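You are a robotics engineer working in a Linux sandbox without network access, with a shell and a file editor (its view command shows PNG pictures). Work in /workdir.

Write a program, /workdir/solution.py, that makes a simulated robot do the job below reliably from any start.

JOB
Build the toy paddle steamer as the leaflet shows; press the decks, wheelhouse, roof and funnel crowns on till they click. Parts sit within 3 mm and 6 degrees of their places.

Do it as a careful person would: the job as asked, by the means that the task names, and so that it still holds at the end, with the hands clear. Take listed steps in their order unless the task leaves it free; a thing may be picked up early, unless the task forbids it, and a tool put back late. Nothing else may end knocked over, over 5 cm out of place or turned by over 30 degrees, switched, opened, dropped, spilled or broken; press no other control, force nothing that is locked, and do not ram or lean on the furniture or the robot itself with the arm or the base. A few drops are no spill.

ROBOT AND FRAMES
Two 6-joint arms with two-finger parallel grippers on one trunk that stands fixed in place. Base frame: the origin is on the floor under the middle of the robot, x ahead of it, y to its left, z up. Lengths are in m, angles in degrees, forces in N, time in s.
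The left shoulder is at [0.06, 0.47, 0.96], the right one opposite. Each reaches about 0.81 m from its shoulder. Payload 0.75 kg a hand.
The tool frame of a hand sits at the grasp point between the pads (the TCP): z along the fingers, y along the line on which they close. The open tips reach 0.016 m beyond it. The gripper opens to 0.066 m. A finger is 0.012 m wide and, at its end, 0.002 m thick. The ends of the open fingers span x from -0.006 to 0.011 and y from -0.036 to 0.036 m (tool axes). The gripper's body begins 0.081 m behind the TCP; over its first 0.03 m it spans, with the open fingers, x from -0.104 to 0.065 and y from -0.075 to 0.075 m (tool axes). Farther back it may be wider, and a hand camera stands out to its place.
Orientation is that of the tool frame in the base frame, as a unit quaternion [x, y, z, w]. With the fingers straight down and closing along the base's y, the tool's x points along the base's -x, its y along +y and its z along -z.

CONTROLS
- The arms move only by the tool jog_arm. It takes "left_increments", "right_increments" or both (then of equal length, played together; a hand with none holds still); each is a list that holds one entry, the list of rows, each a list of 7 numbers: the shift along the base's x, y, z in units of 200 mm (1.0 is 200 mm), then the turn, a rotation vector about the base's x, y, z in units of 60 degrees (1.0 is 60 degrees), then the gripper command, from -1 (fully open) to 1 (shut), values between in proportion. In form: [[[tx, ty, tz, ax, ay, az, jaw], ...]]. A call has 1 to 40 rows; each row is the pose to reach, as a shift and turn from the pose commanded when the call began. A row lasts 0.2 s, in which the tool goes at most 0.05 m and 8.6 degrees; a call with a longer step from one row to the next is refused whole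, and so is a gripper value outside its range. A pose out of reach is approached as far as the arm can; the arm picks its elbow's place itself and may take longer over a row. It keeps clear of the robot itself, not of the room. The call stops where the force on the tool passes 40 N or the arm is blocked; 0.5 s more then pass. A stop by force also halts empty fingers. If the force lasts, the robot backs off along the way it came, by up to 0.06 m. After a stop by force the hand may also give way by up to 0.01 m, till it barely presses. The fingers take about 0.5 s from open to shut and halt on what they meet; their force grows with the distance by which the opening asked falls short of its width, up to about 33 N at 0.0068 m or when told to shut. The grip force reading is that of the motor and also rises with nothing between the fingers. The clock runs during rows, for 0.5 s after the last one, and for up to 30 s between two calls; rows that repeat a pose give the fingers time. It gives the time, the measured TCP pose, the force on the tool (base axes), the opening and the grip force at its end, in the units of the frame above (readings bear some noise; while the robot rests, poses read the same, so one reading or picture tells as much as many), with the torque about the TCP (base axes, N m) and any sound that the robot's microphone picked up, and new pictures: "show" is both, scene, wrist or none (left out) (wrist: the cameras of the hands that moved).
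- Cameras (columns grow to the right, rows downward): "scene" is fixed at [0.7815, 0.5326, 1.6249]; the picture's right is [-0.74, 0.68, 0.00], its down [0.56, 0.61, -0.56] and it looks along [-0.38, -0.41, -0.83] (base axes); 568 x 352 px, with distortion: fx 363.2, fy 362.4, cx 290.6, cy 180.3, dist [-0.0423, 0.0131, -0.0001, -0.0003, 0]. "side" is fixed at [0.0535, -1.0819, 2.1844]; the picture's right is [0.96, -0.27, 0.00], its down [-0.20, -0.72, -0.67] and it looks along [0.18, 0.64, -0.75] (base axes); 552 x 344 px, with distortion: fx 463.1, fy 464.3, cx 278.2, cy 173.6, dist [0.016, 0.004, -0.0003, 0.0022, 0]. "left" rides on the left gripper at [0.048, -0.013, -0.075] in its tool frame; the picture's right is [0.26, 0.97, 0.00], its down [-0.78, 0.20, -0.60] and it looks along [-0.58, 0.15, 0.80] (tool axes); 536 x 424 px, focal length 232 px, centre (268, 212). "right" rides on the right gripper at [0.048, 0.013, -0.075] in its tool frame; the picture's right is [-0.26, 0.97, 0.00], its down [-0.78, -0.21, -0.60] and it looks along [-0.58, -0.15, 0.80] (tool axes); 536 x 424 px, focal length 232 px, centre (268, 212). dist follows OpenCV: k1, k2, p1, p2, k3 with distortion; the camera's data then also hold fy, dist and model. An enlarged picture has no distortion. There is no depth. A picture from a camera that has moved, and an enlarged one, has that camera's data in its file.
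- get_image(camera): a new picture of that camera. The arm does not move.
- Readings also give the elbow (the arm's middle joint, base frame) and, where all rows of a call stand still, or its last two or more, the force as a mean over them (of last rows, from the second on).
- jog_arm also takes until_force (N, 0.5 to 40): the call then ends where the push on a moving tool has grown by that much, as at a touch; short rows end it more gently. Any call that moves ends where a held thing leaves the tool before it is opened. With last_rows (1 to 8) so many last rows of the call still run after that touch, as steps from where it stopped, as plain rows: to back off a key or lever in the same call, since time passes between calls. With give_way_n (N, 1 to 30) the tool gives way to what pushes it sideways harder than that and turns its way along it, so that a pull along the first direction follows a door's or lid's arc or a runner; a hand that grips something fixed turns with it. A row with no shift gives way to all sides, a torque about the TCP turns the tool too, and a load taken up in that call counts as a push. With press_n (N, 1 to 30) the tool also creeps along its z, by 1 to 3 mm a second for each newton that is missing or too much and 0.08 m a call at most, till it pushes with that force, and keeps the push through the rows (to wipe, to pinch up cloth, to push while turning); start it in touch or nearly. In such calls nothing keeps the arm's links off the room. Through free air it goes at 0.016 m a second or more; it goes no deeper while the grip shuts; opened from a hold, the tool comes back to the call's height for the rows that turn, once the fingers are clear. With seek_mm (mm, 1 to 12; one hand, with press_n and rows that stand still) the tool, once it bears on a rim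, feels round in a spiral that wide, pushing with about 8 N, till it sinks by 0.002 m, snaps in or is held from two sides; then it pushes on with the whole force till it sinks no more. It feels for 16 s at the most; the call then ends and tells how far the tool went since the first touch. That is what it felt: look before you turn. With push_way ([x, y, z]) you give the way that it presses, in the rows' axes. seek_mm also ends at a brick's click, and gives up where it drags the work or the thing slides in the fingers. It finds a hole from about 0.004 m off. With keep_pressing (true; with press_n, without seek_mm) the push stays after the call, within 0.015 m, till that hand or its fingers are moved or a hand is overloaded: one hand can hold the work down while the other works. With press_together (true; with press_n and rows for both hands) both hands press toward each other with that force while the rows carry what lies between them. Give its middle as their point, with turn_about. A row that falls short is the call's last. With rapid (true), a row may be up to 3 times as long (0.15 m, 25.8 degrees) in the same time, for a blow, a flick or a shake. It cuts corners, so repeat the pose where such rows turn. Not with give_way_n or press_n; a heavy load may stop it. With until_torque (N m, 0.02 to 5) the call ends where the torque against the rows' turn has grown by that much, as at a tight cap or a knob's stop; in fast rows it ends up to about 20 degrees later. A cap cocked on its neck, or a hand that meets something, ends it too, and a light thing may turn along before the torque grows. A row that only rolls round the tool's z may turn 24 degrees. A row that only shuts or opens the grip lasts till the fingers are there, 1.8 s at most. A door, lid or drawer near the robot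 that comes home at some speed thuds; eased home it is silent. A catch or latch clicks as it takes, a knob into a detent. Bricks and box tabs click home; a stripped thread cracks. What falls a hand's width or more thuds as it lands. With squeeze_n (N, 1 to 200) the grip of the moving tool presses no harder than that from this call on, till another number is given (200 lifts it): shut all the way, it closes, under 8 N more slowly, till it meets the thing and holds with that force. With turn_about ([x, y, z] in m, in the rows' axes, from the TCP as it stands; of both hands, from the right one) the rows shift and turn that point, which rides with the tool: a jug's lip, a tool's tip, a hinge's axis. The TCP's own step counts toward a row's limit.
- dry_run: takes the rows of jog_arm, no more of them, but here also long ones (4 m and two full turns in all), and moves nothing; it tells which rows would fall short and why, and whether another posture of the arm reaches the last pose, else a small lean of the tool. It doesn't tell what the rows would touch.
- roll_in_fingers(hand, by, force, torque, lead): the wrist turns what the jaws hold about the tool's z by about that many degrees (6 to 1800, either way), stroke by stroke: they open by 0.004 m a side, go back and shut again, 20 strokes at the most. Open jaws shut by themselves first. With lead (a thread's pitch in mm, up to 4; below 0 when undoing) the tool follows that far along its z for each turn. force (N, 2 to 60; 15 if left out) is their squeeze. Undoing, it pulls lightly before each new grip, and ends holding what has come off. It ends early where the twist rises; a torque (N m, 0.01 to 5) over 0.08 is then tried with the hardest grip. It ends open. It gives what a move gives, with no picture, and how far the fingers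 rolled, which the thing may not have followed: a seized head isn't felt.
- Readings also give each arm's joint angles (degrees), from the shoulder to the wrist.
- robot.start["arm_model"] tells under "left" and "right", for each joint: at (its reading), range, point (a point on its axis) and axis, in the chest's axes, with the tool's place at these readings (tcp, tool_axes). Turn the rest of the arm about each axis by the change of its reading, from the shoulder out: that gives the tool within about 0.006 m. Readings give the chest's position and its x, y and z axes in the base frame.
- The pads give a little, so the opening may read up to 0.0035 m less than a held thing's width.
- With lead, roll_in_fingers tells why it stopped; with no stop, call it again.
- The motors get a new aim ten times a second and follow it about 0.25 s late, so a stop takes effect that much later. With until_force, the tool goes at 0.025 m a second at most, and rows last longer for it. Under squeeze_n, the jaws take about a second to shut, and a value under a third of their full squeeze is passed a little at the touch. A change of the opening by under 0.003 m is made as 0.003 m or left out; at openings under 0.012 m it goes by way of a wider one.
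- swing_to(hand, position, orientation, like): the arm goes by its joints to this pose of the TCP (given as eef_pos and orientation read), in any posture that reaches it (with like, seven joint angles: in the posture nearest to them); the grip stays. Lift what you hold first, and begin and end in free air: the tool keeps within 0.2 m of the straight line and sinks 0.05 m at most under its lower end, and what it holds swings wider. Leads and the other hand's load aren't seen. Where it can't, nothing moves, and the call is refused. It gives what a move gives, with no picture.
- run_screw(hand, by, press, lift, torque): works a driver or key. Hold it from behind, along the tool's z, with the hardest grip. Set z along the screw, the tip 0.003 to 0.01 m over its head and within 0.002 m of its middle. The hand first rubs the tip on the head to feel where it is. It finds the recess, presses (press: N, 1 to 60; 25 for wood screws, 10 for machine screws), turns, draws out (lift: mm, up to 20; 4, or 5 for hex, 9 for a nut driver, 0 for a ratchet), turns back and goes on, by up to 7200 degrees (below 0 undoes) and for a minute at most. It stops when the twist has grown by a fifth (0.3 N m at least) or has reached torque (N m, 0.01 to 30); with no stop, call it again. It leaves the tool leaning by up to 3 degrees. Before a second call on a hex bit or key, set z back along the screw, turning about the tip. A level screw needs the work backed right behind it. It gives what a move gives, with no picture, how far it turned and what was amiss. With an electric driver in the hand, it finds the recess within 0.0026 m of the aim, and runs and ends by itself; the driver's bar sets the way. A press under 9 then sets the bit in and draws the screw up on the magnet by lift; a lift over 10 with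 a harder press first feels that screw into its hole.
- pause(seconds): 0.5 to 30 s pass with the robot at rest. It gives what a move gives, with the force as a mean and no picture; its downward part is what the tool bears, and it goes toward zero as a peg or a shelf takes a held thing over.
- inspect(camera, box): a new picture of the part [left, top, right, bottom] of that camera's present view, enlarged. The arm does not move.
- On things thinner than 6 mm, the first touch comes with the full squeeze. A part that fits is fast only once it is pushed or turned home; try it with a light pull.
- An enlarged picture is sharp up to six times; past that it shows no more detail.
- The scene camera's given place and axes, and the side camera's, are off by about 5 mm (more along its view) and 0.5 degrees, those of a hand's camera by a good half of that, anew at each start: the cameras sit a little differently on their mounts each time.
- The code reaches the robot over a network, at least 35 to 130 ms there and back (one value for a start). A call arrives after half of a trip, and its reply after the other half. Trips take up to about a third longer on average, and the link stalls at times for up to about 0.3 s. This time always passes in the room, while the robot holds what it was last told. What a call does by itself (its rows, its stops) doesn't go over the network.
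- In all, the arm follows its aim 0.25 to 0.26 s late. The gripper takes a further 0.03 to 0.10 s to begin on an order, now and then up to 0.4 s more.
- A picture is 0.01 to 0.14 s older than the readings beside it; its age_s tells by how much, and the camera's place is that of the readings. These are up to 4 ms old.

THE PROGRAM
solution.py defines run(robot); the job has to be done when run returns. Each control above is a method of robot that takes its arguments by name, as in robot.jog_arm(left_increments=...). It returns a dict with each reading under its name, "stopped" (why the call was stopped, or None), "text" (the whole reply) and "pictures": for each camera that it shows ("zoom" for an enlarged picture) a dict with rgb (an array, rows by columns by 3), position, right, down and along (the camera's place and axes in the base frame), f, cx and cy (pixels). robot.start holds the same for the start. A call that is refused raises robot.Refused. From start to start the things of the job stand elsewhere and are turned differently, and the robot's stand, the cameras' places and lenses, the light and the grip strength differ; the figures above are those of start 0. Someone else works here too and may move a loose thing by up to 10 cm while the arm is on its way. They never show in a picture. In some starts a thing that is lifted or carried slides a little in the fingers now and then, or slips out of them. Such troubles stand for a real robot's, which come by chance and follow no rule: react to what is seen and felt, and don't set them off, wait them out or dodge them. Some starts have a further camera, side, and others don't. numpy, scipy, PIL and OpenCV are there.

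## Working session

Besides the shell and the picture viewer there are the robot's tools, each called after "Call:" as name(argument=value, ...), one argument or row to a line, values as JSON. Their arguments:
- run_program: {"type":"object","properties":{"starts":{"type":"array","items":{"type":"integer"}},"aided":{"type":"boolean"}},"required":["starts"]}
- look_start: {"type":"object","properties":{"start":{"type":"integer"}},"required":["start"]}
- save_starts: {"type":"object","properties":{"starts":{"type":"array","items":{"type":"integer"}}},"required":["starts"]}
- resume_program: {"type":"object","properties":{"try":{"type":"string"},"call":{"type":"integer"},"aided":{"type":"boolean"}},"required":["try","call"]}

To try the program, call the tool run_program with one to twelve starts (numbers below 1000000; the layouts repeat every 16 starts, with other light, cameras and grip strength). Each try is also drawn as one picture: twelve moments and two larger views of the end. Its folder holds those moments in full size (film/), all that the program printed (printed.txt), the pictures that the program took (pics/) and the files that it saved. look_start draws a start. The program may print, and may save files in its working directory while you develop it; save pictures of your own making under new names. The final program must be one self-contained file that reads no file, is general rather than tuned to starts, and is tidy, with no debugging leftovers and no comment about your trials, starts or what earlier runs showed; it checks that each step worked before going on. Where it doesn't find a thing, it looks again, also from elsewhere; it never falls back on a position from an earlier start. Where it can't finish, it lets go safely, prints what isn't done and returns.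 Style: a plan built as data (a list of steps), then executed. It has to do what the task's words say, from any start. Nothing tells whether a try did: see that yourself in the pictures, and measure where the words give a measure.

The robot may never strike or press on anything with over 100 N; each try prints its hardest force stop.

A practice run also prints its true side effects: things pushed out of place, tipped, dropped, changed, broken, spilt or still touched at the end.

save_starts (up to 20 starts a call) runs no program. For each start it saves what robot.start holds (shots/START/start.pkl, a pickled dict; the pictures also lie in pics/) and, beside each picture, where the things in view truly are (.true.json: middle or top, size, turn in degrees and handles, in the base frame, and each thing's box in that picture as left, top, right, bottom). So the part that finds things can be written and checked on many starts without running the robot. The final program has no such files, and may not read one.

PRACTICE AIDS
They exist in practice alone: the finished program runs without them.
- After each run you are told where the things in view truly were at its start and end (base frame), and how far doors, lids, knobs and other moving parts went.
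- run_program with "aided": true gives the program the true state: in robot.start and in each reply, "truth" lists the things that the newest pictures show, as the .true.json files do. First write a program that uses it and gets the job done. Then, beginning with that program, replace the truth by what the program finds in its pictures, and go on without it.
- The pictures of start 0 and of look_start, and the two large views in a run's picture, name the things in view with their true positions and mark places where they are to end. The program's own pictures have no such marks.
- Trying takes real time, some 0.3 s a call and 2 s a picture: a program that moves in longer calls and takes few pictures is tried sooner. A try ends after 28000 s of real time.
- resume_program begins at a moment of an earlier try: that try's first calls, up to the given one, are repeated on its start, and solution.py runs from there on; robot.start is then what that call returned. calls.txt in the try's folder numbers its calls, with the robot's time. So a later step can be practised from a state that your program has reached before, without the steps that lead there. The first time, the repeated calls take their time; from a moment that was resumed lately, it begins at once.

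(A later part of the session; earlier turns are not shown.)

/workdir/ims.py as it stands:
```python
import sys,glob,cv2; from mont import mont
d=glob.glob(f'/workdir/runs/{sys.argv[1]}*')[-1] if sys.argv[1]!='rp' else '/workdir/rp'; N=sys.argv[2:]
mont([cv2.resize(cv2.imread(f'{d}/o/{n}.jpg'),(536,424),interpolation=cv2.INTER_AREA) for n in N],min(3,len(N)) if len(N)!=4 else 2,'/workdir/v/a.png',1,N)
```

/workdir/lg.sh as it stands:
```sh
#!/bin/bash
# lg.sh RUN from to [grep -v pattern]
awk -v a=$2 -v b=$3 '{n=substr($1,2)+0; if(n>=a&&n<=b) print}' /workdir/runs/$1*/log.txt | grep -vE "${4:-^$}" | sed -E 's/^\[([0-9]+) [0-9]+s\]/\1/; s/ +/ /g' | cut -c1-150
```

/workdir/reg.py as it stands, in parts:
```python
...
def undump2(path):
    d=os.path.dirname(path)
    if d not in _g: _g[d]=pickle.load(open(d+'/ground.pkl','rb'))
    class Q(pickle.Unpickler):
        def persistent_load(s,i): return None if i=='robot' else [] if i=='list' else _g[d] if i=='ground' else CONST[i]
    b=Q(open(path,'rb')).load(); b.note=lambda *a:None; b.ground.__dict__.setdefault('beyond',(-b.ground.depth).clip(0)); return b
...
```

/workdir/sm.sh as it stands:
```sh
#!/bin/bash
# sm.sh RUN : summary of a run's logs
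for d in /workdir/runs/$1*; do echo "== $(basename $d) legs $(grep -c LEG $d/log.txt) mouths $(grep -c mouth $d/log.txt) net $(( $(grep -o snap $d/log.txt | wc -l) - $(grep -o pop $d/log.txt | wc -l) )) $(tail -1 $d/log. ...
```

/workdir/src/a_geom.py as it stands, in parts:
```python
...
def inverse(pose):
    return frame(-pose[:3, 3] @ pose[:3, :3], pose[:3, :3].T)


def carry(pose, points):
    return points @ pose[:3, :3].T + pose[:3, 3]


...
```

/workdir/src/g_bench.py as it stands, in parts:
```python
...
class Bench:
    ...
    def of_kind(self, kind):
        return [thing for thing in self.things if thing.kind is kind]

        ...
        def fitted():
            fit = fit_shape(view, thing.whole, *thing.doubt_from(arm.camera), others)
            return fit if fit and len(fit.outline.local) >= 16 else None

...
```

Call:
run_program(
  starts=[161,163,164,167,168],
)

```text
start 161: the program ran to its end; ended at 921 s after 838 calls; force stops 0; side effects: none; picture: runs/056_start161/film.png
truly, at the start (base frame, m): boat hull middle [0.476, -0.125, 0.765], turned -100.0 degrees; ballast bar middle [0.374, -0.049, 0.748], turned -48.0 degrees; clockwork motor middle [0.318, 0.03, 0.751], turned 87.0 degrees; paddle wheel middle [0.369, -0.126, 0.765], turned -79.0 degrees; deck pillar middle [0.351, -0.051, 0.761], turned -43.0 degrees; deck pillar middle [0.356, 0.303, 0.761], turned -118.0 degrees; deck pillar middle [0.536, 0.265, 0.761], turned -122.0 degrees; deck pillar middle [0.371, 0.055, 0.761], turned -163.0 degrees; boat funnel middle [0.552, -0.094, 0.763], turned -173.0 degrees; boat funnel middle [0.324, -0.476, 0.763], turned 19.0 degrees; boat saloon middle [0.505, 0.191, 0.754], turned -104.0 degrees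; boat mast middle [0.442, 0.245, 0.792], turned -100.0 degrees; boat flag middle [0.611, 0.2, 0.758], turned 121.0 degrees; life ring middle [0.421, 0.117, 0.77], turned -100.0 degrees; main deck middle [0.566, 0.148, 0.75], turned -100.0 degrees; funnel crown middle [0.221, -0.464, 0.748], turned -136.0 degrees
truly, at the end (base frame, m): boat hull middle [0.413, -0.067, 0.765], turned -101.0 degrees; ballast bar middle [0.407, -0.098, 0.752], turned 79.0 degrees; clockwork motor middle [0.423, -0.012, 0.756], turned 79.0 degrees; paddle wheel middle [0.435, 0.055, 0.769], turned 79.0 degrees; deck pillar middle [0.444, -0.003, 0.791], turned -73.0 degrees; deck pillar middle [0.385, -0.111, 0.791], turned -121.0 degrees; deck pillar middle [0.423, -0.118, 0.791], turned -156.0 degrees; boat funnel middle [0.415, -0.054, 0.833], turned -140.0 degrees; boat funnel middle [0.422, -0.02, 0.833], turned -43.0 degrees; boat saloon middle [0.415, -0.057, 0.79], turned 79.0 degrees; boat mast middle [0.396, -0.157, 0.81], turned -15.0 degrees; boat flag middle [0.399, -0.145, 0.848], turned -101.0 degrees; life ring middle [0.391, -0.183, 0.781], turned 84.0 degrees; main deck middle [0.414, -0.062, 0.778], turned -101.0 degrees; funnel crown middle [0.415, -0.054, 0.854], turned 133.0 degrees; funnel crown middle [0.422, -0.02, 0.854], turned 70.0 degrees

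start 163: the program ran to its end; ended at 958 s after 835 calls; force stops 0; side effects: none; picture: runs/056_start163/film.png
truly, at the start (base frame, m): boat hull middle [0.499, -0.125, 0.772], turned -102.0 degrees; ballast bar middle [0.37, -0.213, 0.755], turned -28.0 degrees; clockwork motor middle [0.352, -0.321, 0.758], turned -143.0 degrees; paddle wheel middle [0.415, -0.093, 0.772], turned -101.0 degrees; deck pillar middle [0.375, 0.063, 0.768], turned -162.0 degrees; deck pillar middle [0.539, 0.031, 0.768], turned -23.0 degrees; deck pillar middle [0.42, 0.053, 0.768], turned 65.0 degrees; deck pillar middle [0.303, -0.05, 0.768], turned 124.0 degrees; boat funnel middle [0.361, -0.032, 0.77], turned 154.0 degrees; boat funnel middle [0.408, -0.16, 0.77], turned 12.0 degrees; boat saloon middle [0.521, 0.153, 0.761], turned 81.0 degrees; boat mast middle [0.472, 0.256, 0.799], turned -108.0 degrees; boat flag middle [0.584, 0.034, 0.757], turned -158.0 degrees; life ring middle [0.432, 0.133, 0.777], turned -108.0 degrees; main deck middle [0.603, 0.149, 0.757], turned -94.0 degrees; funnel crown middle [0.43, -0.383, 0.755], turned 64.0 degrees
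truly, at the end (base frame, m): boat hull middle [0.418, -0.048, 0.772], turned 140.0 degrees; ballast bar middle [0.394, -0.028, 0.759], turned -40.0 degrees; clockwork motor middle [0.461, -0.084, 0.762], turned 140.0 degrees; paddle wheel middle [0.514, -0.128, 0.776], turned 140.0 degrees; deck pillar middle [0.483, -0.078, 0.797], turned 124.0 degrees; deck pillar middle [0.393, -0.002, 0.797], turned -30.0 degrees; deck pillar middle [0.368, -0.031, 0.797], turned 59.0 degrees; deck pillar middle [0.459, -0.107, 0.797], turned 172.0 degrees; boat funnel middle [0.454, -0.078, 0.839], turned 142.0 degrees; boat funnel middle [0.428, -0.057, 0.839], turned -11.0 degrees; boat saloon middle [0.426, -0.054, 0.797], turned 140.0 degrees; boat mast middle [0.348, 0.011, 0.817], turned 179.0 degrees; boat flag middle [0.358, 0.003, 0.855], turned 141.0 degrees; life ring middle [0.327, 0.028, 0.788], turned -141.0 degrees; main deck middle [0.422, -0.051, 0.785], turned 140.0 degrees; funnel crown middle [0.454, -0.078, 0.861], turned -102.0 degrees

start 164: the program ran to its end; ended at 1220 s after 998 calls; force stops 0; side effects: none; picture: runs/056_start164/film.png
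truly, at the start (base frame, m): boat hull middle [0.567, -0.097, 0.767], turned -100.0 degrees; ballast bar middle [0.417, 0.06, 0.75], turned -124.0 degrees; clockwork motor middle [0.42, 0.255, 0.753], turned -32.0 degrees; paddle wheel middle [0.425, -0.098, 0.767], turned -98.0 degrees; deck pillar middle [0.394, 0.173, 0.763], turned 171.0 degrees; deck pillar middle [0.508, 0.048, 0.763], turned -148.0 degrees; deck pillar middle [0.427, 0.001, 0.763], turned 26.0 degrees; deck pillar middle [0.455, -0.043, 0.763], turned -110.0 degrees; boat funnel middle [0.589, -0.278, 0.765], turned 164.0 degrees; boat funnel middle [0.534, -0.287, 0.765], turned 77.0 degrees; boat saloon middle [0.479, 0.309, 0.756], turned 172.0 degrees; boat mast middle [0.556, 0.232, 0.794], turned -94.0 degrees; boat flag middle [0.705, 0.172, 0.75], turned 93.0 degrees; life ring middle [0.548, 0.102, 0.772], turned -94.0 degrees; main deck middle [0.641, 0.147, 0.752], turned -99.0 degrees; funnel crown middle [0.354, -0.438, 0.75], turned -143.0 degrees
truly, at the end (base frame, m): boat hull middle [0.459, -0.152, 0.767], turned 157.0 degrees; clockwork motor middle [0.511, -0.174, 0.758], turned 158.0 degrees; paddle wheel middle [0.573, -0.199, 0.771], turned 157.0 degrees; deck pillar middle [0.421, -0.116, 0.793], turned 92.0 degrees; deck pillar middle [0.406, -0.151, 0.793], turned 147.0 degrees; deck pillar middle [0.53, -0.161, 0.793], turned -43.0 degrees; deck pillar middle [0.515, -0.196, 0.793], turned -155.0 degrees; boat funnel middle [0.471, -0.158, 0.835], turned 158.0 degrees; boat funnel middle [0.502, -0.171, 0.835], turned 66.0 degrees; boat saloon middle [0.468, -0.156, 0.792], turned 158.0 degrees; boat mast middle [0.374, -0.117, 0.812], turned 178.0 degrees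; boat flag middle [0.721, 0.174, 0.748], turned -15.0 degrees; life ring middle [0.35, -0.107, 0.783], turned -123.0 degrees; main deck middle [0.464, -0.154, 0.78], turned 157.0 degrees; funnel crown middle [0.471, -0.158, 0.856], turned 82.0 degrees; funnel crown middle [0.502, -0.171, 0.856], turned -165.0 degrees
Stopped: dev limit. Not done: flag.

start 167: the program ran to its end; ended at 649 s after 566 calls; force stops 1, the hardest at 41 N; side effects: boat hull on the floor; boat motor on the floor; picture: runs/056_start167/film.png
truly, at the start (base frame, m): boat hull middle [0.467, 0.041, 0.759], turned -91.0 degrees; ballast bar middle [0.54, 0.149, 0.742], turned 88.0 degrees; clockwork motor middle [0.31, 0.111, 0.745], turned -151.0 degrees; paddle wheel middle [0.37, -0.023, 0.759], turned -74.0 degrees; deck pillar middle [0.421, 0.4, 0.755], turned -17.0 degrees; deck pillar middle [0.395, 0.156, 0.755], turned -79.0 degrees; deck pillar middle [0.256, 0.369, 0.755], turned 18.0 degrees; deck pillar middle [0.554, 0.069, 0.755], turned 136.0 degrees; boat funnel middle [0.364, 0.045, 0.757], turned 171.0 degrees; boat funnel middle [0.555, 0.006, 0.757], turned 166.0 degrees; boat saloon middle [0.442, 0.327, 0.748], turned -88.0 degrees; boat mast middle [0.372, 0.383, 0.786], turned -90.0 degrees; boat flag middle [0.294, 0.368, 0.744], turned 72.0 degrees; life ring middle [0.373, 0.253, 0.764], turned -90.0 degrees; main deck middle [0.514, 0.385, 0.744], turned 98.0 degrees; funnel crown middle [0.553, -0.429, 0.742], turned -112.0 degrees
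truly, at the end (base frame, m): boat hull middle [0.277, 0.833, 0.019], turned -99.0 degrees; ballast bar middle [0.27, 0.288, 0.742], turned 8.0 degrees; clockwork motor middle [0.286, 0.888, 0.009], turned -99.0 degrees; paddle wheel middle [0.336, 0.171, 0.759], turned 72.0 degrees; deck pillar middle [0.421, 0.4, 0.755], turned -17.0 degrees; deck pillar middle [0.395, 0.156, 0.755], turned -79.0 degrees; deck pillar middle [0.458, -0.15, 0.741], turned -104.0 degrees; deck pillar middle [0.554, 0.069, 0.755], turned 136.0 degrees; boat funnel middle [0.479, 0.235, 0.757], turned -131.0 degrees; boat funnel middle [0.555, 0.006, 0.757], turned 166.0 degrees; boat saloon middle [0.445, 0.327, 0.748], turned -90.0 degrees; boat mast middle [0.372, 0.383, 0.786], turned -79.0 degrees; boat flag middle [0.263, 0.187, 0.74], turned 74.0 degrees; life ring middle [0.373, 0.253, 0.764], turned -90.0 degrees; main deck middle [0.514, 0.385, 0.744], turned 98.0 degrees; funnel crown middle [0.553, -0.429, 0.742], turned -112.0 degrees
Stopped: dev limit. Not done: ballast, main deck, paddle wheel, saloon, aft port pillar, aft starboard pillar, forward port pillar, forward starboard pillar, upper deck, aft funnel, forward funnel, wheelhouse, aft crown, forward crown, roof, mast, life ring, flag.

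start 168: the program ran to its end; ended at 1001 s after 823 calls; force stops 0; side effects: none; picture: runs/056_start168/film.png
truly, at the start (base frame, m): boat hull middle [0.503, -0.08, 0.754], turned -85.0 degrees; ballast bar middle [0.339, 0.041, 0.737], turned 92.0 degrees; clockwork motor middle [0.365, -0.225, 0.74], turned 170.0 degrees; paddle wheel middle [0.398, -0.07, 0.754], turned -71.0 degrees; deck pillar middle [0.325, 0.316, 0.75], turned 150.0 degrees; deck pillar middle [0.464, 0.113, 0.75], turned -101.0 degrees; deck pillar middle [0.304, 0.096, 0.75], turned 12.0 degrees; deck pillar middle [0.38, 0.074, 0.75], turned 89.0 degrees; boat funnel middle [0.44, -0.378, 0.752], turned -77.0 degrees; boat funnel middle [0.376, -0.166, 0.752], turned 161.0 degrees; boat saloon middle [0.463, 0.282, 0.743], turned 87.0 degrees; boat mast middle [0.406, 0.287, 0.781], turned -90.0 degrees; boat flag middle [0.578, 0.078, 0.739], turned -72.0 degrees; life ring middle [0.407, 0.157, 0.759], turned -90.0 degrees; main deck middle [0.542, 0.22, 0.739], turned -96.0 degrees; funnel crown middle [0.372, -0.34, 0.737], turned 56.0 degrees
truly, at the end (base frame, m): boat hull middle [0.393, -0.045, 0.754], turned 139.0 degrees; ballast bar middle [0.369, -0.024, 0.741], turned 139.0 degrees; clockwork motor middle [0.435, -0.081, 0.745], turned -40.0 degrees; paddle wheel middle [0.488, -0.125, 0.758], turned -40.0 degrees; deck pillar middle [0.343, -0.027, 0.78], turned -23.0 degrees; deck pillar middle [0.368, 0.001, 0.78], turned -115.0 degrees; deck pillar middle [0.433, -0.104, 0.78], turned 56.0 degrees; boat funnel middle [0.403, -0.053, 0.822], turned 139.0 degrees; boat funnel middle [0.429, -0.075, 0.822], turned 36.0 degrees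; boat saloon middle [0.4, -0.051, 0.779], turned -41.0 degrees; boat mast middle [0.323, 0.015, 0.799], turned -7.0 degrees; boat flag middle [0.333, 0.007, 0.837], turned 139.0 degrees; life ring middle [0.303, 0.032, 0.77], turned -149.0 degrees; main deck middle [0.397, -0.048, 0.767], turned 139.0 degrees; funnel crown middle [0.429, -0.075, 0.843], turned -7.0 degrees; funnel crown middle [0.403, -0.053, 0.843], turned -86.0 degrees
```

```bash
cd /workdir && ./sm.sh 056 24; grep -E "LEG|MISHAP|PLACED|thud|JUMP" runs/056_start167/log.txt | cut -c1-175 | head -50
```

```text
== 056_start161 legs 25 mouths 25 net 6 [837 918s] PLACED flag flag [0.7 0.1 1.3] [ 0.4  0.2 -0.7]
== 056_start163 legs 25 mouths 25 net 6 [834 954s] PLACED flag flag [ 0.4 -0.1  1.2] [-0.2  0.4  0.4]
== 056_start164 legs 29 mouths 25 net 6 [997 1207s] MISHAP the flag cannot be reached
[329 413s] MISHAP the hand cannot get to its place
[362 447s] hunt []
[787 951s] MISHAP stopped in row 9 (right hand): the held thing left the tool; the commanded pose is now the measured one
[808 966s] hunt []
[914 1096s] MISHAP a place is out of reach
[935 1112s] hunt []
[949 1139s] MISHAP the fingers did not close on the flag
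[961 1146s] hunt []
[961 1146s] MISHAP the flag cannot be reached
[969 1161s] hunt []
[969 1161s] MISHAP the flag cannot be reached
[981 1179s] hunt []
[981 1179s] MISHAP the flag cannot be reached
[989 1193s] hunt []
[989 1193s] MISHAP the flag cannot be reached
[997 1207s] hunt []
[997 1207s] MISHAP the flag cannot be reached
== 056_start167 legs 13 mouths 5 net 0 [562 639s] MISHAP the ballast has shifted in the fingers
[144 175s] MISHAP the motor is not where it was
[164 190s] hunt []
[212 241s] MISHAP stopped in row 3 (left hand): the held thing left the tool; the commanded pose is now the measured one
[233 255s] hunt []
[244 274s] MISHAP the fingers did not close on the ballast
[265 292s] hunt []
[274 304s] MISHAP the fingers did not close on the ballast
[294 318s] GONE funnel [np.float64(0.11274772340740058), np.float64(0.09621791172847079), np.float64(0.04645559160021561), np.floa
[294 318s] hunt ['funnel']
[318 347s] GONE main deck [np.float64(0.1313854578716898), np.float64(0.11438225286685288), np.float64(0.013346980542972276), np.f
[318 347s] GONE pillar [np.float64(0.004445514673781845), np.float64(0.03157877906416726)]
[318 347s] hunt ['funnel', 'pillar']
[339 377s] GONE main deck [np.float64(0.1280728352396849), np.float64(0.11570126187137972), np.float64(0.013718377494499476), np.f
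[339 377s] hunt ['pillar']
[363 402s] GONE main deck [np.float64(0.12934302513620446), np.float64(0.11319713678468496), np.float64(0.01456786370631566), np.f
[363 402s] hunt ['pillar']
[366 420s] MISHAP the ballast is not where it was
[383 437s] GONE wheelhouse [np.float64(0.032043933574783294), np.float64(0.0522879317215751), np.float64(0.09726079763955249)]
[383 437s] hunt ['ballast']
[407 468s] hunt ['ballast']
[420 488s] hunt ['ballast']
[444 516s] GONE flag [np.float64(0.020847595668119542), np.float64(0.08074728047333206)]
[444 516s] hunt []
[445 525s] MISHAP stopped in row 9 (left hand): the force on the tool passed its limit at 41 N (the readings are from after the st
== 056_start168 legs 24 mouths 23 net 6 [822 997s] PLACED flag flag [ 0.1 -0.   1.1] [-0.1  0.2 -0.1]
[103 135s] MISHAP stopped in row 4 (right hand): the held thing left the tool; the commanded pose is now the measured one
[125 153s] hunt []
[67 52s] LEG funnel -> table left cost 7.2 tilt 5/5 skew 0 pinch [-0.  0. 30.] spare [16. 16.] [0.37 0.05] [0.48 0.24] real 253 cpu 77 rss 760
[92 111s] PLACED table funnel [ 0.5 -0.4  0. ] [ 0.  -0.  -0.1]
[92 111s] LEG paddle wheel -> table left cost 10.3 tilt 8/7 skew 0 pinch [ 9. -4.  0.] spare [16. 16.] [ 0.37 -0.01] [0.33 0.17] real 305 cpu 79 rss 760
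[120 145s] PLACED table paddle wheel [ 1.1 -0.3  0. ] [-0.3 -0.1 -0. ]
[120 145s] LEG hull -> hull left cost 5.8 tilt 5/5 skew 0 pinch [ 10. -31.  19.] spare [16. 16.] [0.44 0.03] [0.36 0.05] real 346 cpu 81 rss 760
[142 173s] PLACED hull hull [-0.6  0.1  0. ] [-0.   0.  -0.5]
[142 173s] LEG motor -> motor left cost 10.4 tilt 5/5 skew 0 pinch [ 0.  0. 12.] spare [16. 10.] [0.31 0.11] [0.43 0.07] real 376 cpu 82 rss 760
[144 175s] MISHAP the motor is not where it was
[164 190s] LEG motor -> motor left cost 16.2 tilt 15/15 skew 0 pinch [ 0.  0. 15.] spare [10. 10.] [0.35 0.09] [0.43 0.07] real 395 cpu 84 rss 760
[198 225s] PLACED motor motor [-0.1 -0.   0.8] [ 0.1 -0.5 -0. ]
[198 225s] LEG ballast -> ballast left cost 16.1 tilt 0/0 skew 0 pinch [ 0.  0. 11.] spare [16. 16.] [0.54 0.16] [0.36 0.01] real 434 cpu 85 rss 760
[212 241s] MISHAP stopped in row 3 (left hand): the held thing left the tool; the commanded pose is now the measured one
[233 255s] LEG ballast -> ballast right cost 26.9 tilt 5/5 skew 0 pinch [0. 0. 9.] spare [10. 10.] [0.36 0.01] [0.36 0.01] real 468 cpu 89 rss 760
[244 274s] MISHAP the fingers did not close on the ballast
[265 292s] LEG ballast -> ballast left cost 21.8 tilt 10/10 skew 0 pinch [0. 0. 9.] spare [10. 10.] [0.36 0.01] [0.36 0.01] real 506 cpu 93 rss 760
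[267 298s] JUMP ballast 0.91>0.89
[274 304s] MISHAP the fingers did not close on the ballast
[363 402s] LEG ballast -> ballast left cost 25.1 tilt 59/10 skew 0 pinch [0. 0. 9.] spare [16. 10.] [ 0.26 -0.11] [0.36 0.01] real 688 cpu 140 rss 909
[366 420s] MISHAP the ballast is not where it was
[444 516s] LEG ballast -> ballast left cost 16.1 tilt 0/0 skew 0 pinch [ 0.  0. 11.] spare [16. 16.] [0.28 0.29] [0.36 0.01] real 921 cpu 183 rss 909
[445 525s] MISHAP stopped in row 9 (left hand): the force on the tool passed its limit at 41 N (the readings are from after the stop); the commanded pose is now the measured o
[465 538s] LEG ballast -> ballast left cost 18.7 tilt 0/0 skew 0 pinch [ 0.  0. 11.] spare [16. 16.] [0.28 0.29] [0.36 0.01] real 950 cpu 185 rss 909
[467 543s] JUMP ballast 0.99>0.87
[479 554s] MISHAP the ballast has shifted in the fingers
[492 568s] PLACED table ballast [-0.5 -0.1 -0. ] [-0.  -0.  -0.2]
[512 580s] LEG ballast -> ballast left cost 18.4 tilt 5/5 skew 0 pinch [0. 0. 7.] spare [16. 10.] [0.27 0.29] [0.36 0.01] real 996 cpu 188 rss 909
[526 600s] MISHAP the ballast has shifted in the fingers
[548 623s] LEG ballast -> ballast left cost 64.6 tilt 0/0 skew 0 pinch [ 0.  0. 11.] spare [16. 16.] [0.28 0.29] [0.36 0.01] real 1037 cpu 192 rss 909
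[562 639s] MISHAP the ballast has shifted in the fingers
```

View /workdir/runs/056_start167/film.png

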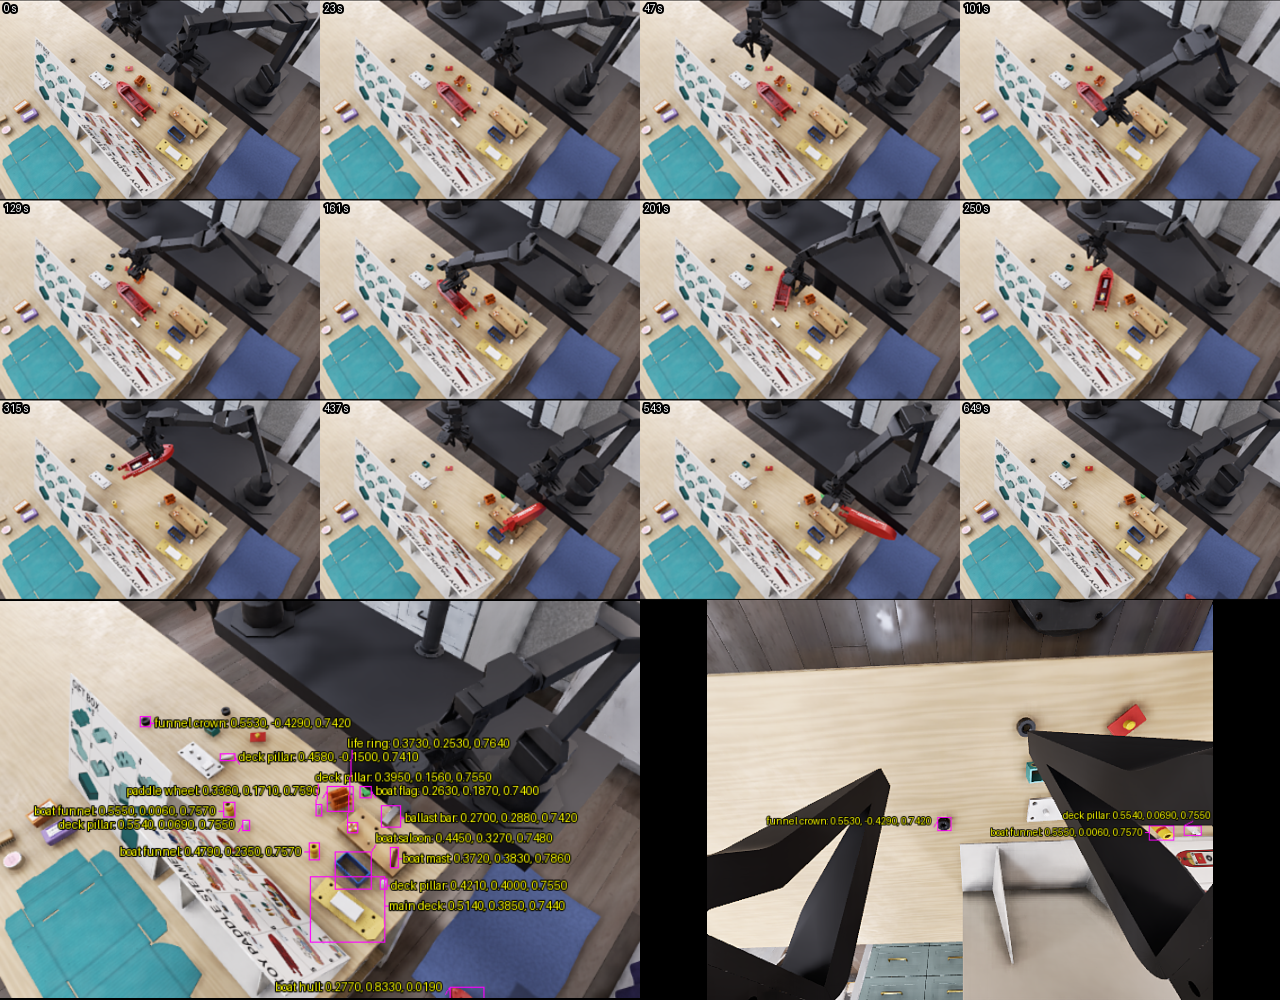

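```bash
cd /workdir && ./lg.sh 056_start167 198 280 adopt | cut -c1-170; python ims.py 056_start167 211 235 238 242 267 272
```

```text
198 look hull 0.82 d0.7/0.1; motor 1.00 d0.8/0.5
198 PLACED motor motor [-0.1 -0. 0.8] [ 0.1 -0.5 -0. ]
198 LEG ballast -> ballast left cost 16.1 tilt 0/0 skew 0 pinch [ 0. 0. 11.] spare [16. 16.] [0.54 0.16] [0.36 0.01] real 434 cpu 85 rss 760
200 look ballast 0.96 d1.0/0.1
201 approach 10 2 [ 0.7 -1.1 2.4] 
202 look ballast 0.99 d0.2/0.0
203 approach 4 2 [ 0.4 -0.8 3.4] 
204 approach 4 0.7 [ 0. -0.6 0.1] 
205 approach 0 2 [-0.3 0.5 1.5] 
206 look ballast 0.97 d0.3/0.0
207 grip 17.2 18.0
209 look ballast 0.98 d0.3/0.1
209 inhand [ 1. -0. 1.7 0. -0.2 0. ]
211 look hull 0.83 d0.9/0.1; ballast 0.98 d0.1/0.2
212 MISHAP stopped in row 3 (left hand): the held thing left the tool; the commanded pose is now the measured one
233 hunt []
233 LEG ballast -> ballast right cost 26.9 tilt 5/5 skew 0 pinch [0. 0. 9.] spare [10. 10.] [0.36 0.01] [0.36 0.01] real 468 cpu 89 rss 760
236 look ballast 0.62 d1.3/0.2
237 approach 12 2 [ 1.1 -0.7 2. ] 
238 look ballast 0.61 d0.9/0.0
239 approach 6 2 [0.7 0.2 2.3] 
240 approach 0 2 [0. 0.1 2.5] 
241 approach 0 0.7 [0. 0.1 0.7] 
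242 look ballast 0.59 d0.4/0.0
243 grip 24.5 18.0
244 MISHAP the fingers did not close on the ballast
265 hunt []
265 LEG ballast -> ballast left cost 21.8 tilt 10/10 skew 0 pinch [0. 0. 9.] spare [10. 10.] [0.36 0.01] [0.36 0.01] real 506 cpu 93 rss 760
267 JUMP ballast 0.91>0.89
267 look ballast 0.91 d2.3/0.7
268 approach 12 2 [-0.2 -1. 3. ] 
269 look ballast 0.96 d1.2/0.1
270 approach 6 2 [-0.6 -0.3 2.4] 
271 approach 0 2 [-0.2 0.2 1.5] 
272 look ballast 1.00 d1.8/0.3
273 grip 24.5 18.0
274 MISHAP the fingers did not close on the ballast[ WARN:0@0.015] global loadsave.cpp:275 findDecoder imread_('/workdir/runs/056_start167/o/235.jpg'): can't open/read file: check file path/integrity
Traceback (most recent call last):
  File "/workdir/ims.py", line 3, in <module>
    mont([cv2.resize(cv2.imread(f'{d}/o/{n}.jpg'),(536,424),interpolation=cv2.INTER_AREA) for n in N],min(3,len(N)) if len(N)!=4 else 2,'/workdir/v/a.png',1,N)
          ~~~~~~~~~~^^^^^^^^^^^^^^^^^^^^^^^^^^^^^^^^^^^^^^^^^^^^^^^^^^^^^^^^^^^^^^^^^^^^^
cv2.error: OpenCV(4.12.0) /io/opencv/modules/imgproc/src/resize.cpp:4208: error: (-215:Assertion failed) !ssize.empty() in function 'resize'
```

View /workdir/v/a.png

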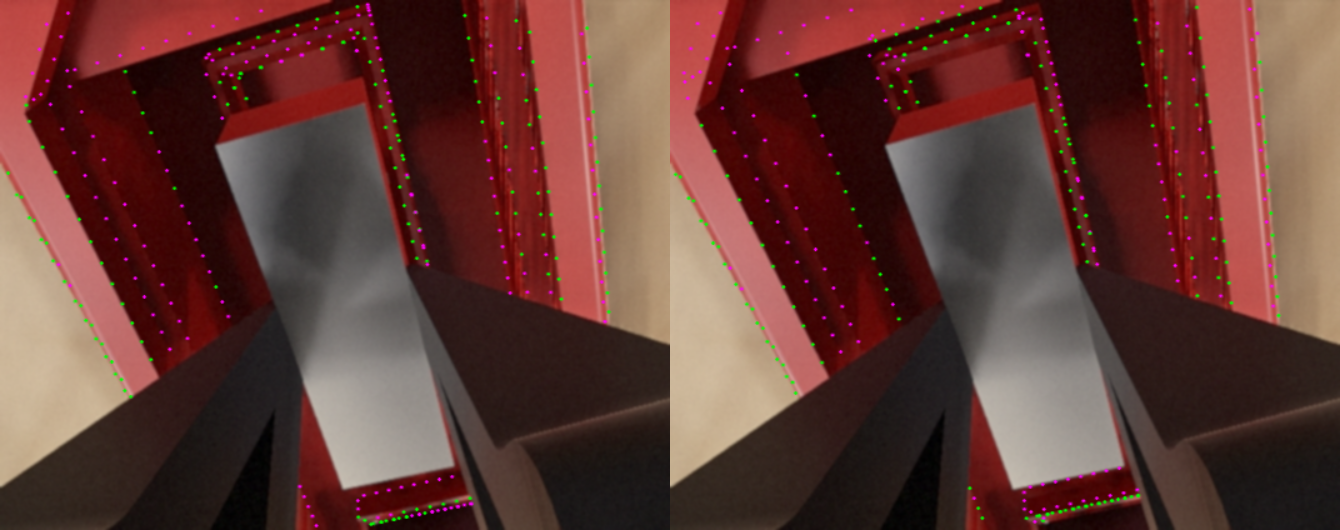

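```bash
cd /workdir && python ims.py 056_start167 236 238 242 267 269 272; cat > t68.py <<'EOF'
from reg import *
for n in (236,238,242,267,269,272):
    b=undump2(f'runs/056_start167/s/{n}.pkl'); t=b.of_kind(BALLAST)[0]; h=b.fitted['hull']
    P=inverse(h.pose)@t.pose
    print(n,(carry(P,t.shape.middle)/MM).round(1),P[2,:3].round(2),[ (carry(inverse(h.pose)@a.tool.pose,PINCH)/MM).round(1) for a in b.arms if a not in b.parked])
EOF
python t68.py
```

```text
236 [31.7  1.3  7.2] [-0. -0.  1.] [array([30.2,  1.7, 56.2])]
238 [31.6  1.1  7.2] [-0. -0.  1.] [array([31.2,  2.3, 23.2])]
242 [31.6  1.2  7.3] [-0. -0.  1.] [array([31.6,  1.1, 10. ])]
267 [32.2  0.6  7.2] [-0. -0.  1.] [array([33.5,  0.6, 53.9])]
269 [32.2 -1.   7.4] [-0. -0.  1.] [array([33. , -0.4, 24.4])]
272 [32.3 -0.9  7.5] [-0.  0.  1.] [array([32.4, -1.2, 10.9])]
```

View /workdir/v/a.png

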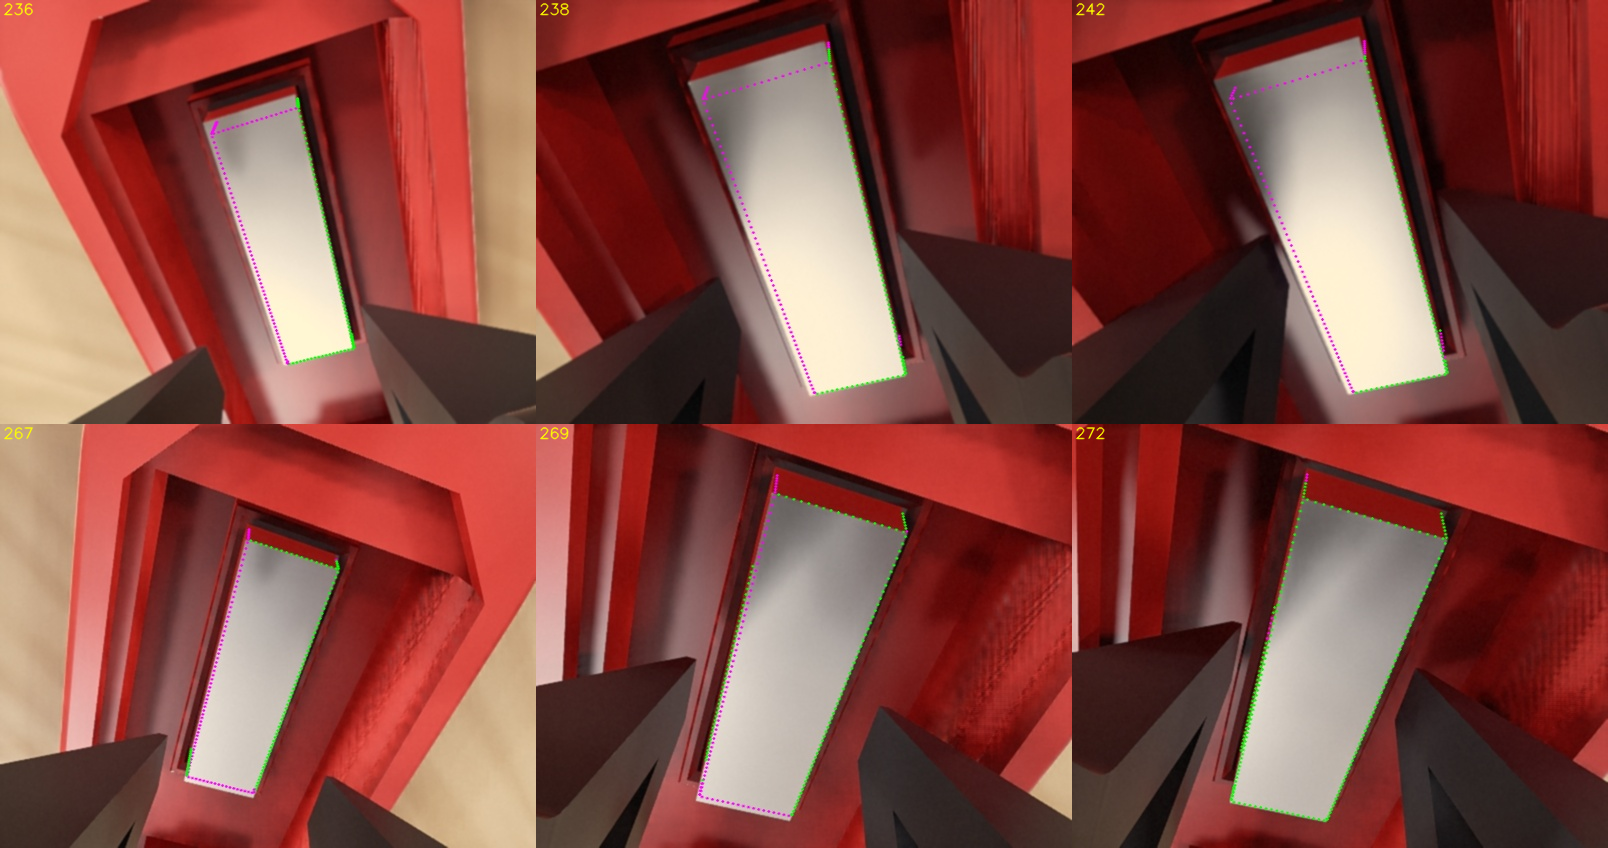

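```bash
cd /workdir && ./lg.sh 056_start167 465 482 adopt | cut -c1-170; ./lg.sh 056_start164 322 366 adopt | cut -c1-170;  ./lg.sh 056_start164 900 965 adopt | cut -c1-170; python ims.py 056_start167 476 478 479
```

```text
465 hunt []
465 LEG ballast -> ballast left cost 18.7 tilt 0/0 skew 0 pinch [ 0. 0. 11.] spare [16. 16.] [0.28 0.29] [0.36 0.01] real 950 cpu 185 rss 909
467 JUMP ballast 0.99>0.87
467 look ballast 0.99 d0.6/1.7
468 approach 10 2 [-0.7 0.7 1.6] 
469 look ballast 0.98 d0.1/0.1
470 approach 4 2 [0.2 0.2 1.4] 
471 approach 0 2 [-0.5 1.2 1.9] 
472 approach 0 0.7 [0.7 0. 1.1] 
473 look ballast 0.98 d0.3/0.2
474 grip 17.2 18.0
476 look ballast 1.00 d0.3/1.0
476 inhand [ 1.1 0.2 1. -0.9 0.2 -0.3]
478 look hull 0.01 d0.1/0.0; ballast 0.53 d0.1/0.1
479 look hull 0.01 d0.0/0.0; ballast 0.52 d0.1/0.1
479 MISHAP the ballast has shifted in the fingers
481 look ballast 0.62 d0.3/0.3
481 inhand [ 1.1 0.2 1.2 -0.9 0.5 -0.5]
322 approach 16 2 [-2. -1.1 -0.7] 
323 approach 16 0.7 [-0.8 -0.3 -1.9] 
324 look hull 0.84 d0.3/0.1; paddle wheel 0.96 d0.0/0.1
325 approach 12 2 [0.3 1.6 2.3] 
326 approach 12 0.7 [0. 0.9 0.8] 
327 approach 12 0 [-0.8 0.2 1.7] 
328 approach 12 0 [-1.1 -0.3 -2.6] 
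329 approach 12 0 [3.1 1.1 3.8] 
329 MISHAP the hand cannot get to its place
331 look paddle wheel 0.97 d0.0/0.1
331 inhand [ 0.6 1. 0.2 0. -0.5 -0.1]
334 approach 11 2 [ 0.2 -0.4 2.4] 
335 look paddle wheel 0.96 d0.0/0.0
336 approach 5 2 [-0.1 -0.5 2.1] 
337 look paddle wheel 0.96 d0.0/0.0
338 approach 2 2 [-0.2 -0.5 1.5] 
338 mouth [-0.2 -0.4 3. ]
339 down 1.0 [-0.7 -0.4 1.4] F [-0.2, -0.3, 0.3] 
342 look paddle wheel 0.96 d1.3/0.2
342 PLACED table paddle wheel [-0.9 -0.5 -0. ] [-0.1 -0. 0. ]
362 hunt []
362 LEG paddle wheel -> paddle wheel right cost 12.7 tilt 2/3 skew 0 pinch [12. 5. -0.] spare [16. 16.] [ 0.45 -0.63] [ 0.58 -0.19] real 693 cpu 105 r
364 look paddle wheel 0.96 d0.6/0.1
365 approach 18 2 [ 0.3 -0.5 3.5] 
366 approach 18 0.7 [0.9 0.6 0.1] 
900 approach 14 0.7 [ 0.2 -0.3 1.4] 
901 approach 14 0 [-0. 1.3 -2.7] 
902 approach 14 0 [ 0.1 0.9 -1.9] 
903 approach 14 0 [ 0.1 -0.1 -1.2] 
903 mouth [-0.2 0.1 12.3]
905 look hull 0.89 d0.2/0.1; life ring 0.86 d0.0/0.2
905 down 8.9 [ 0. -0.3 9.5] F [-1.7, 2.5, 0.4] 
907 look hull 0.95 d0.1/0.1; life ring 0.84 d0.1/0.3
907 down 5.4 [-0.6 0.8 7.5] F [0.5, -0.6, 0.6] 
909 look hull 0.93 d0.2/0.0; life ring 0.86 d0.0/0.1
909 down 2.0 [-0.4 0.1 3.9] F [0.5, -1.8, 0.6] 
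912 look hull 0.94 d1.1/0.1; life ring 0.82 d0.4/0.2
912 PLACED life ring life ring [ 0.1 -0.4 -0.1] [0. 0.2 0.1]
912 LEG flag -> table left cost 68.6 tilt 41/18 skew 0 pinch [ 1. -3. 9.] spare [16. 16.] [0.7 0.19] [0.43 0.03] real 1502 cpu 141 rss 766
914 JUMP flag 0.85>0.74
914 look flag 0.85 d3.9/19.0
914 MISHAP a place is out of reach
935 hunt []
935 LEG flag -> table left cost 73.5 tilt 38/16 skew 0 pinch [ 1. -3. 9.] spare [16. 16.] [0.7 0.19] [0.42 0.03] real 1537 cpu 151 rss 766
938 JUMP flag 0.91>0.76
938 look flag 0.91 d0.5/3.4
939 approach 15 2 [ 2.5 -2. 8.4] 
940 approach 15 0.7 [ 2.1 -1. 3.6] 
941 approach 15 0 [ 0.2 0.1 -0.2] 
942 JUMP flag 0.81>0.79
942 look flag 0.81 d0.9/3.2
943 approach 9 2 [-0.5 -1.2 0.1] 
944 approach 0 2 [0.4 0. 4.6] 
945 approach 0 0.7 [-0.6 -0.5 0.2] 
946 approach 0 0 [-0.2 -0.4 0.4] 
947 look flag 0.76 d0.3/0.3
948 grip 0.0 12.8
949 MISHAP the fingers did not close on the flag
961 hunt []
961 MISHAP the flag cannot be reached
```

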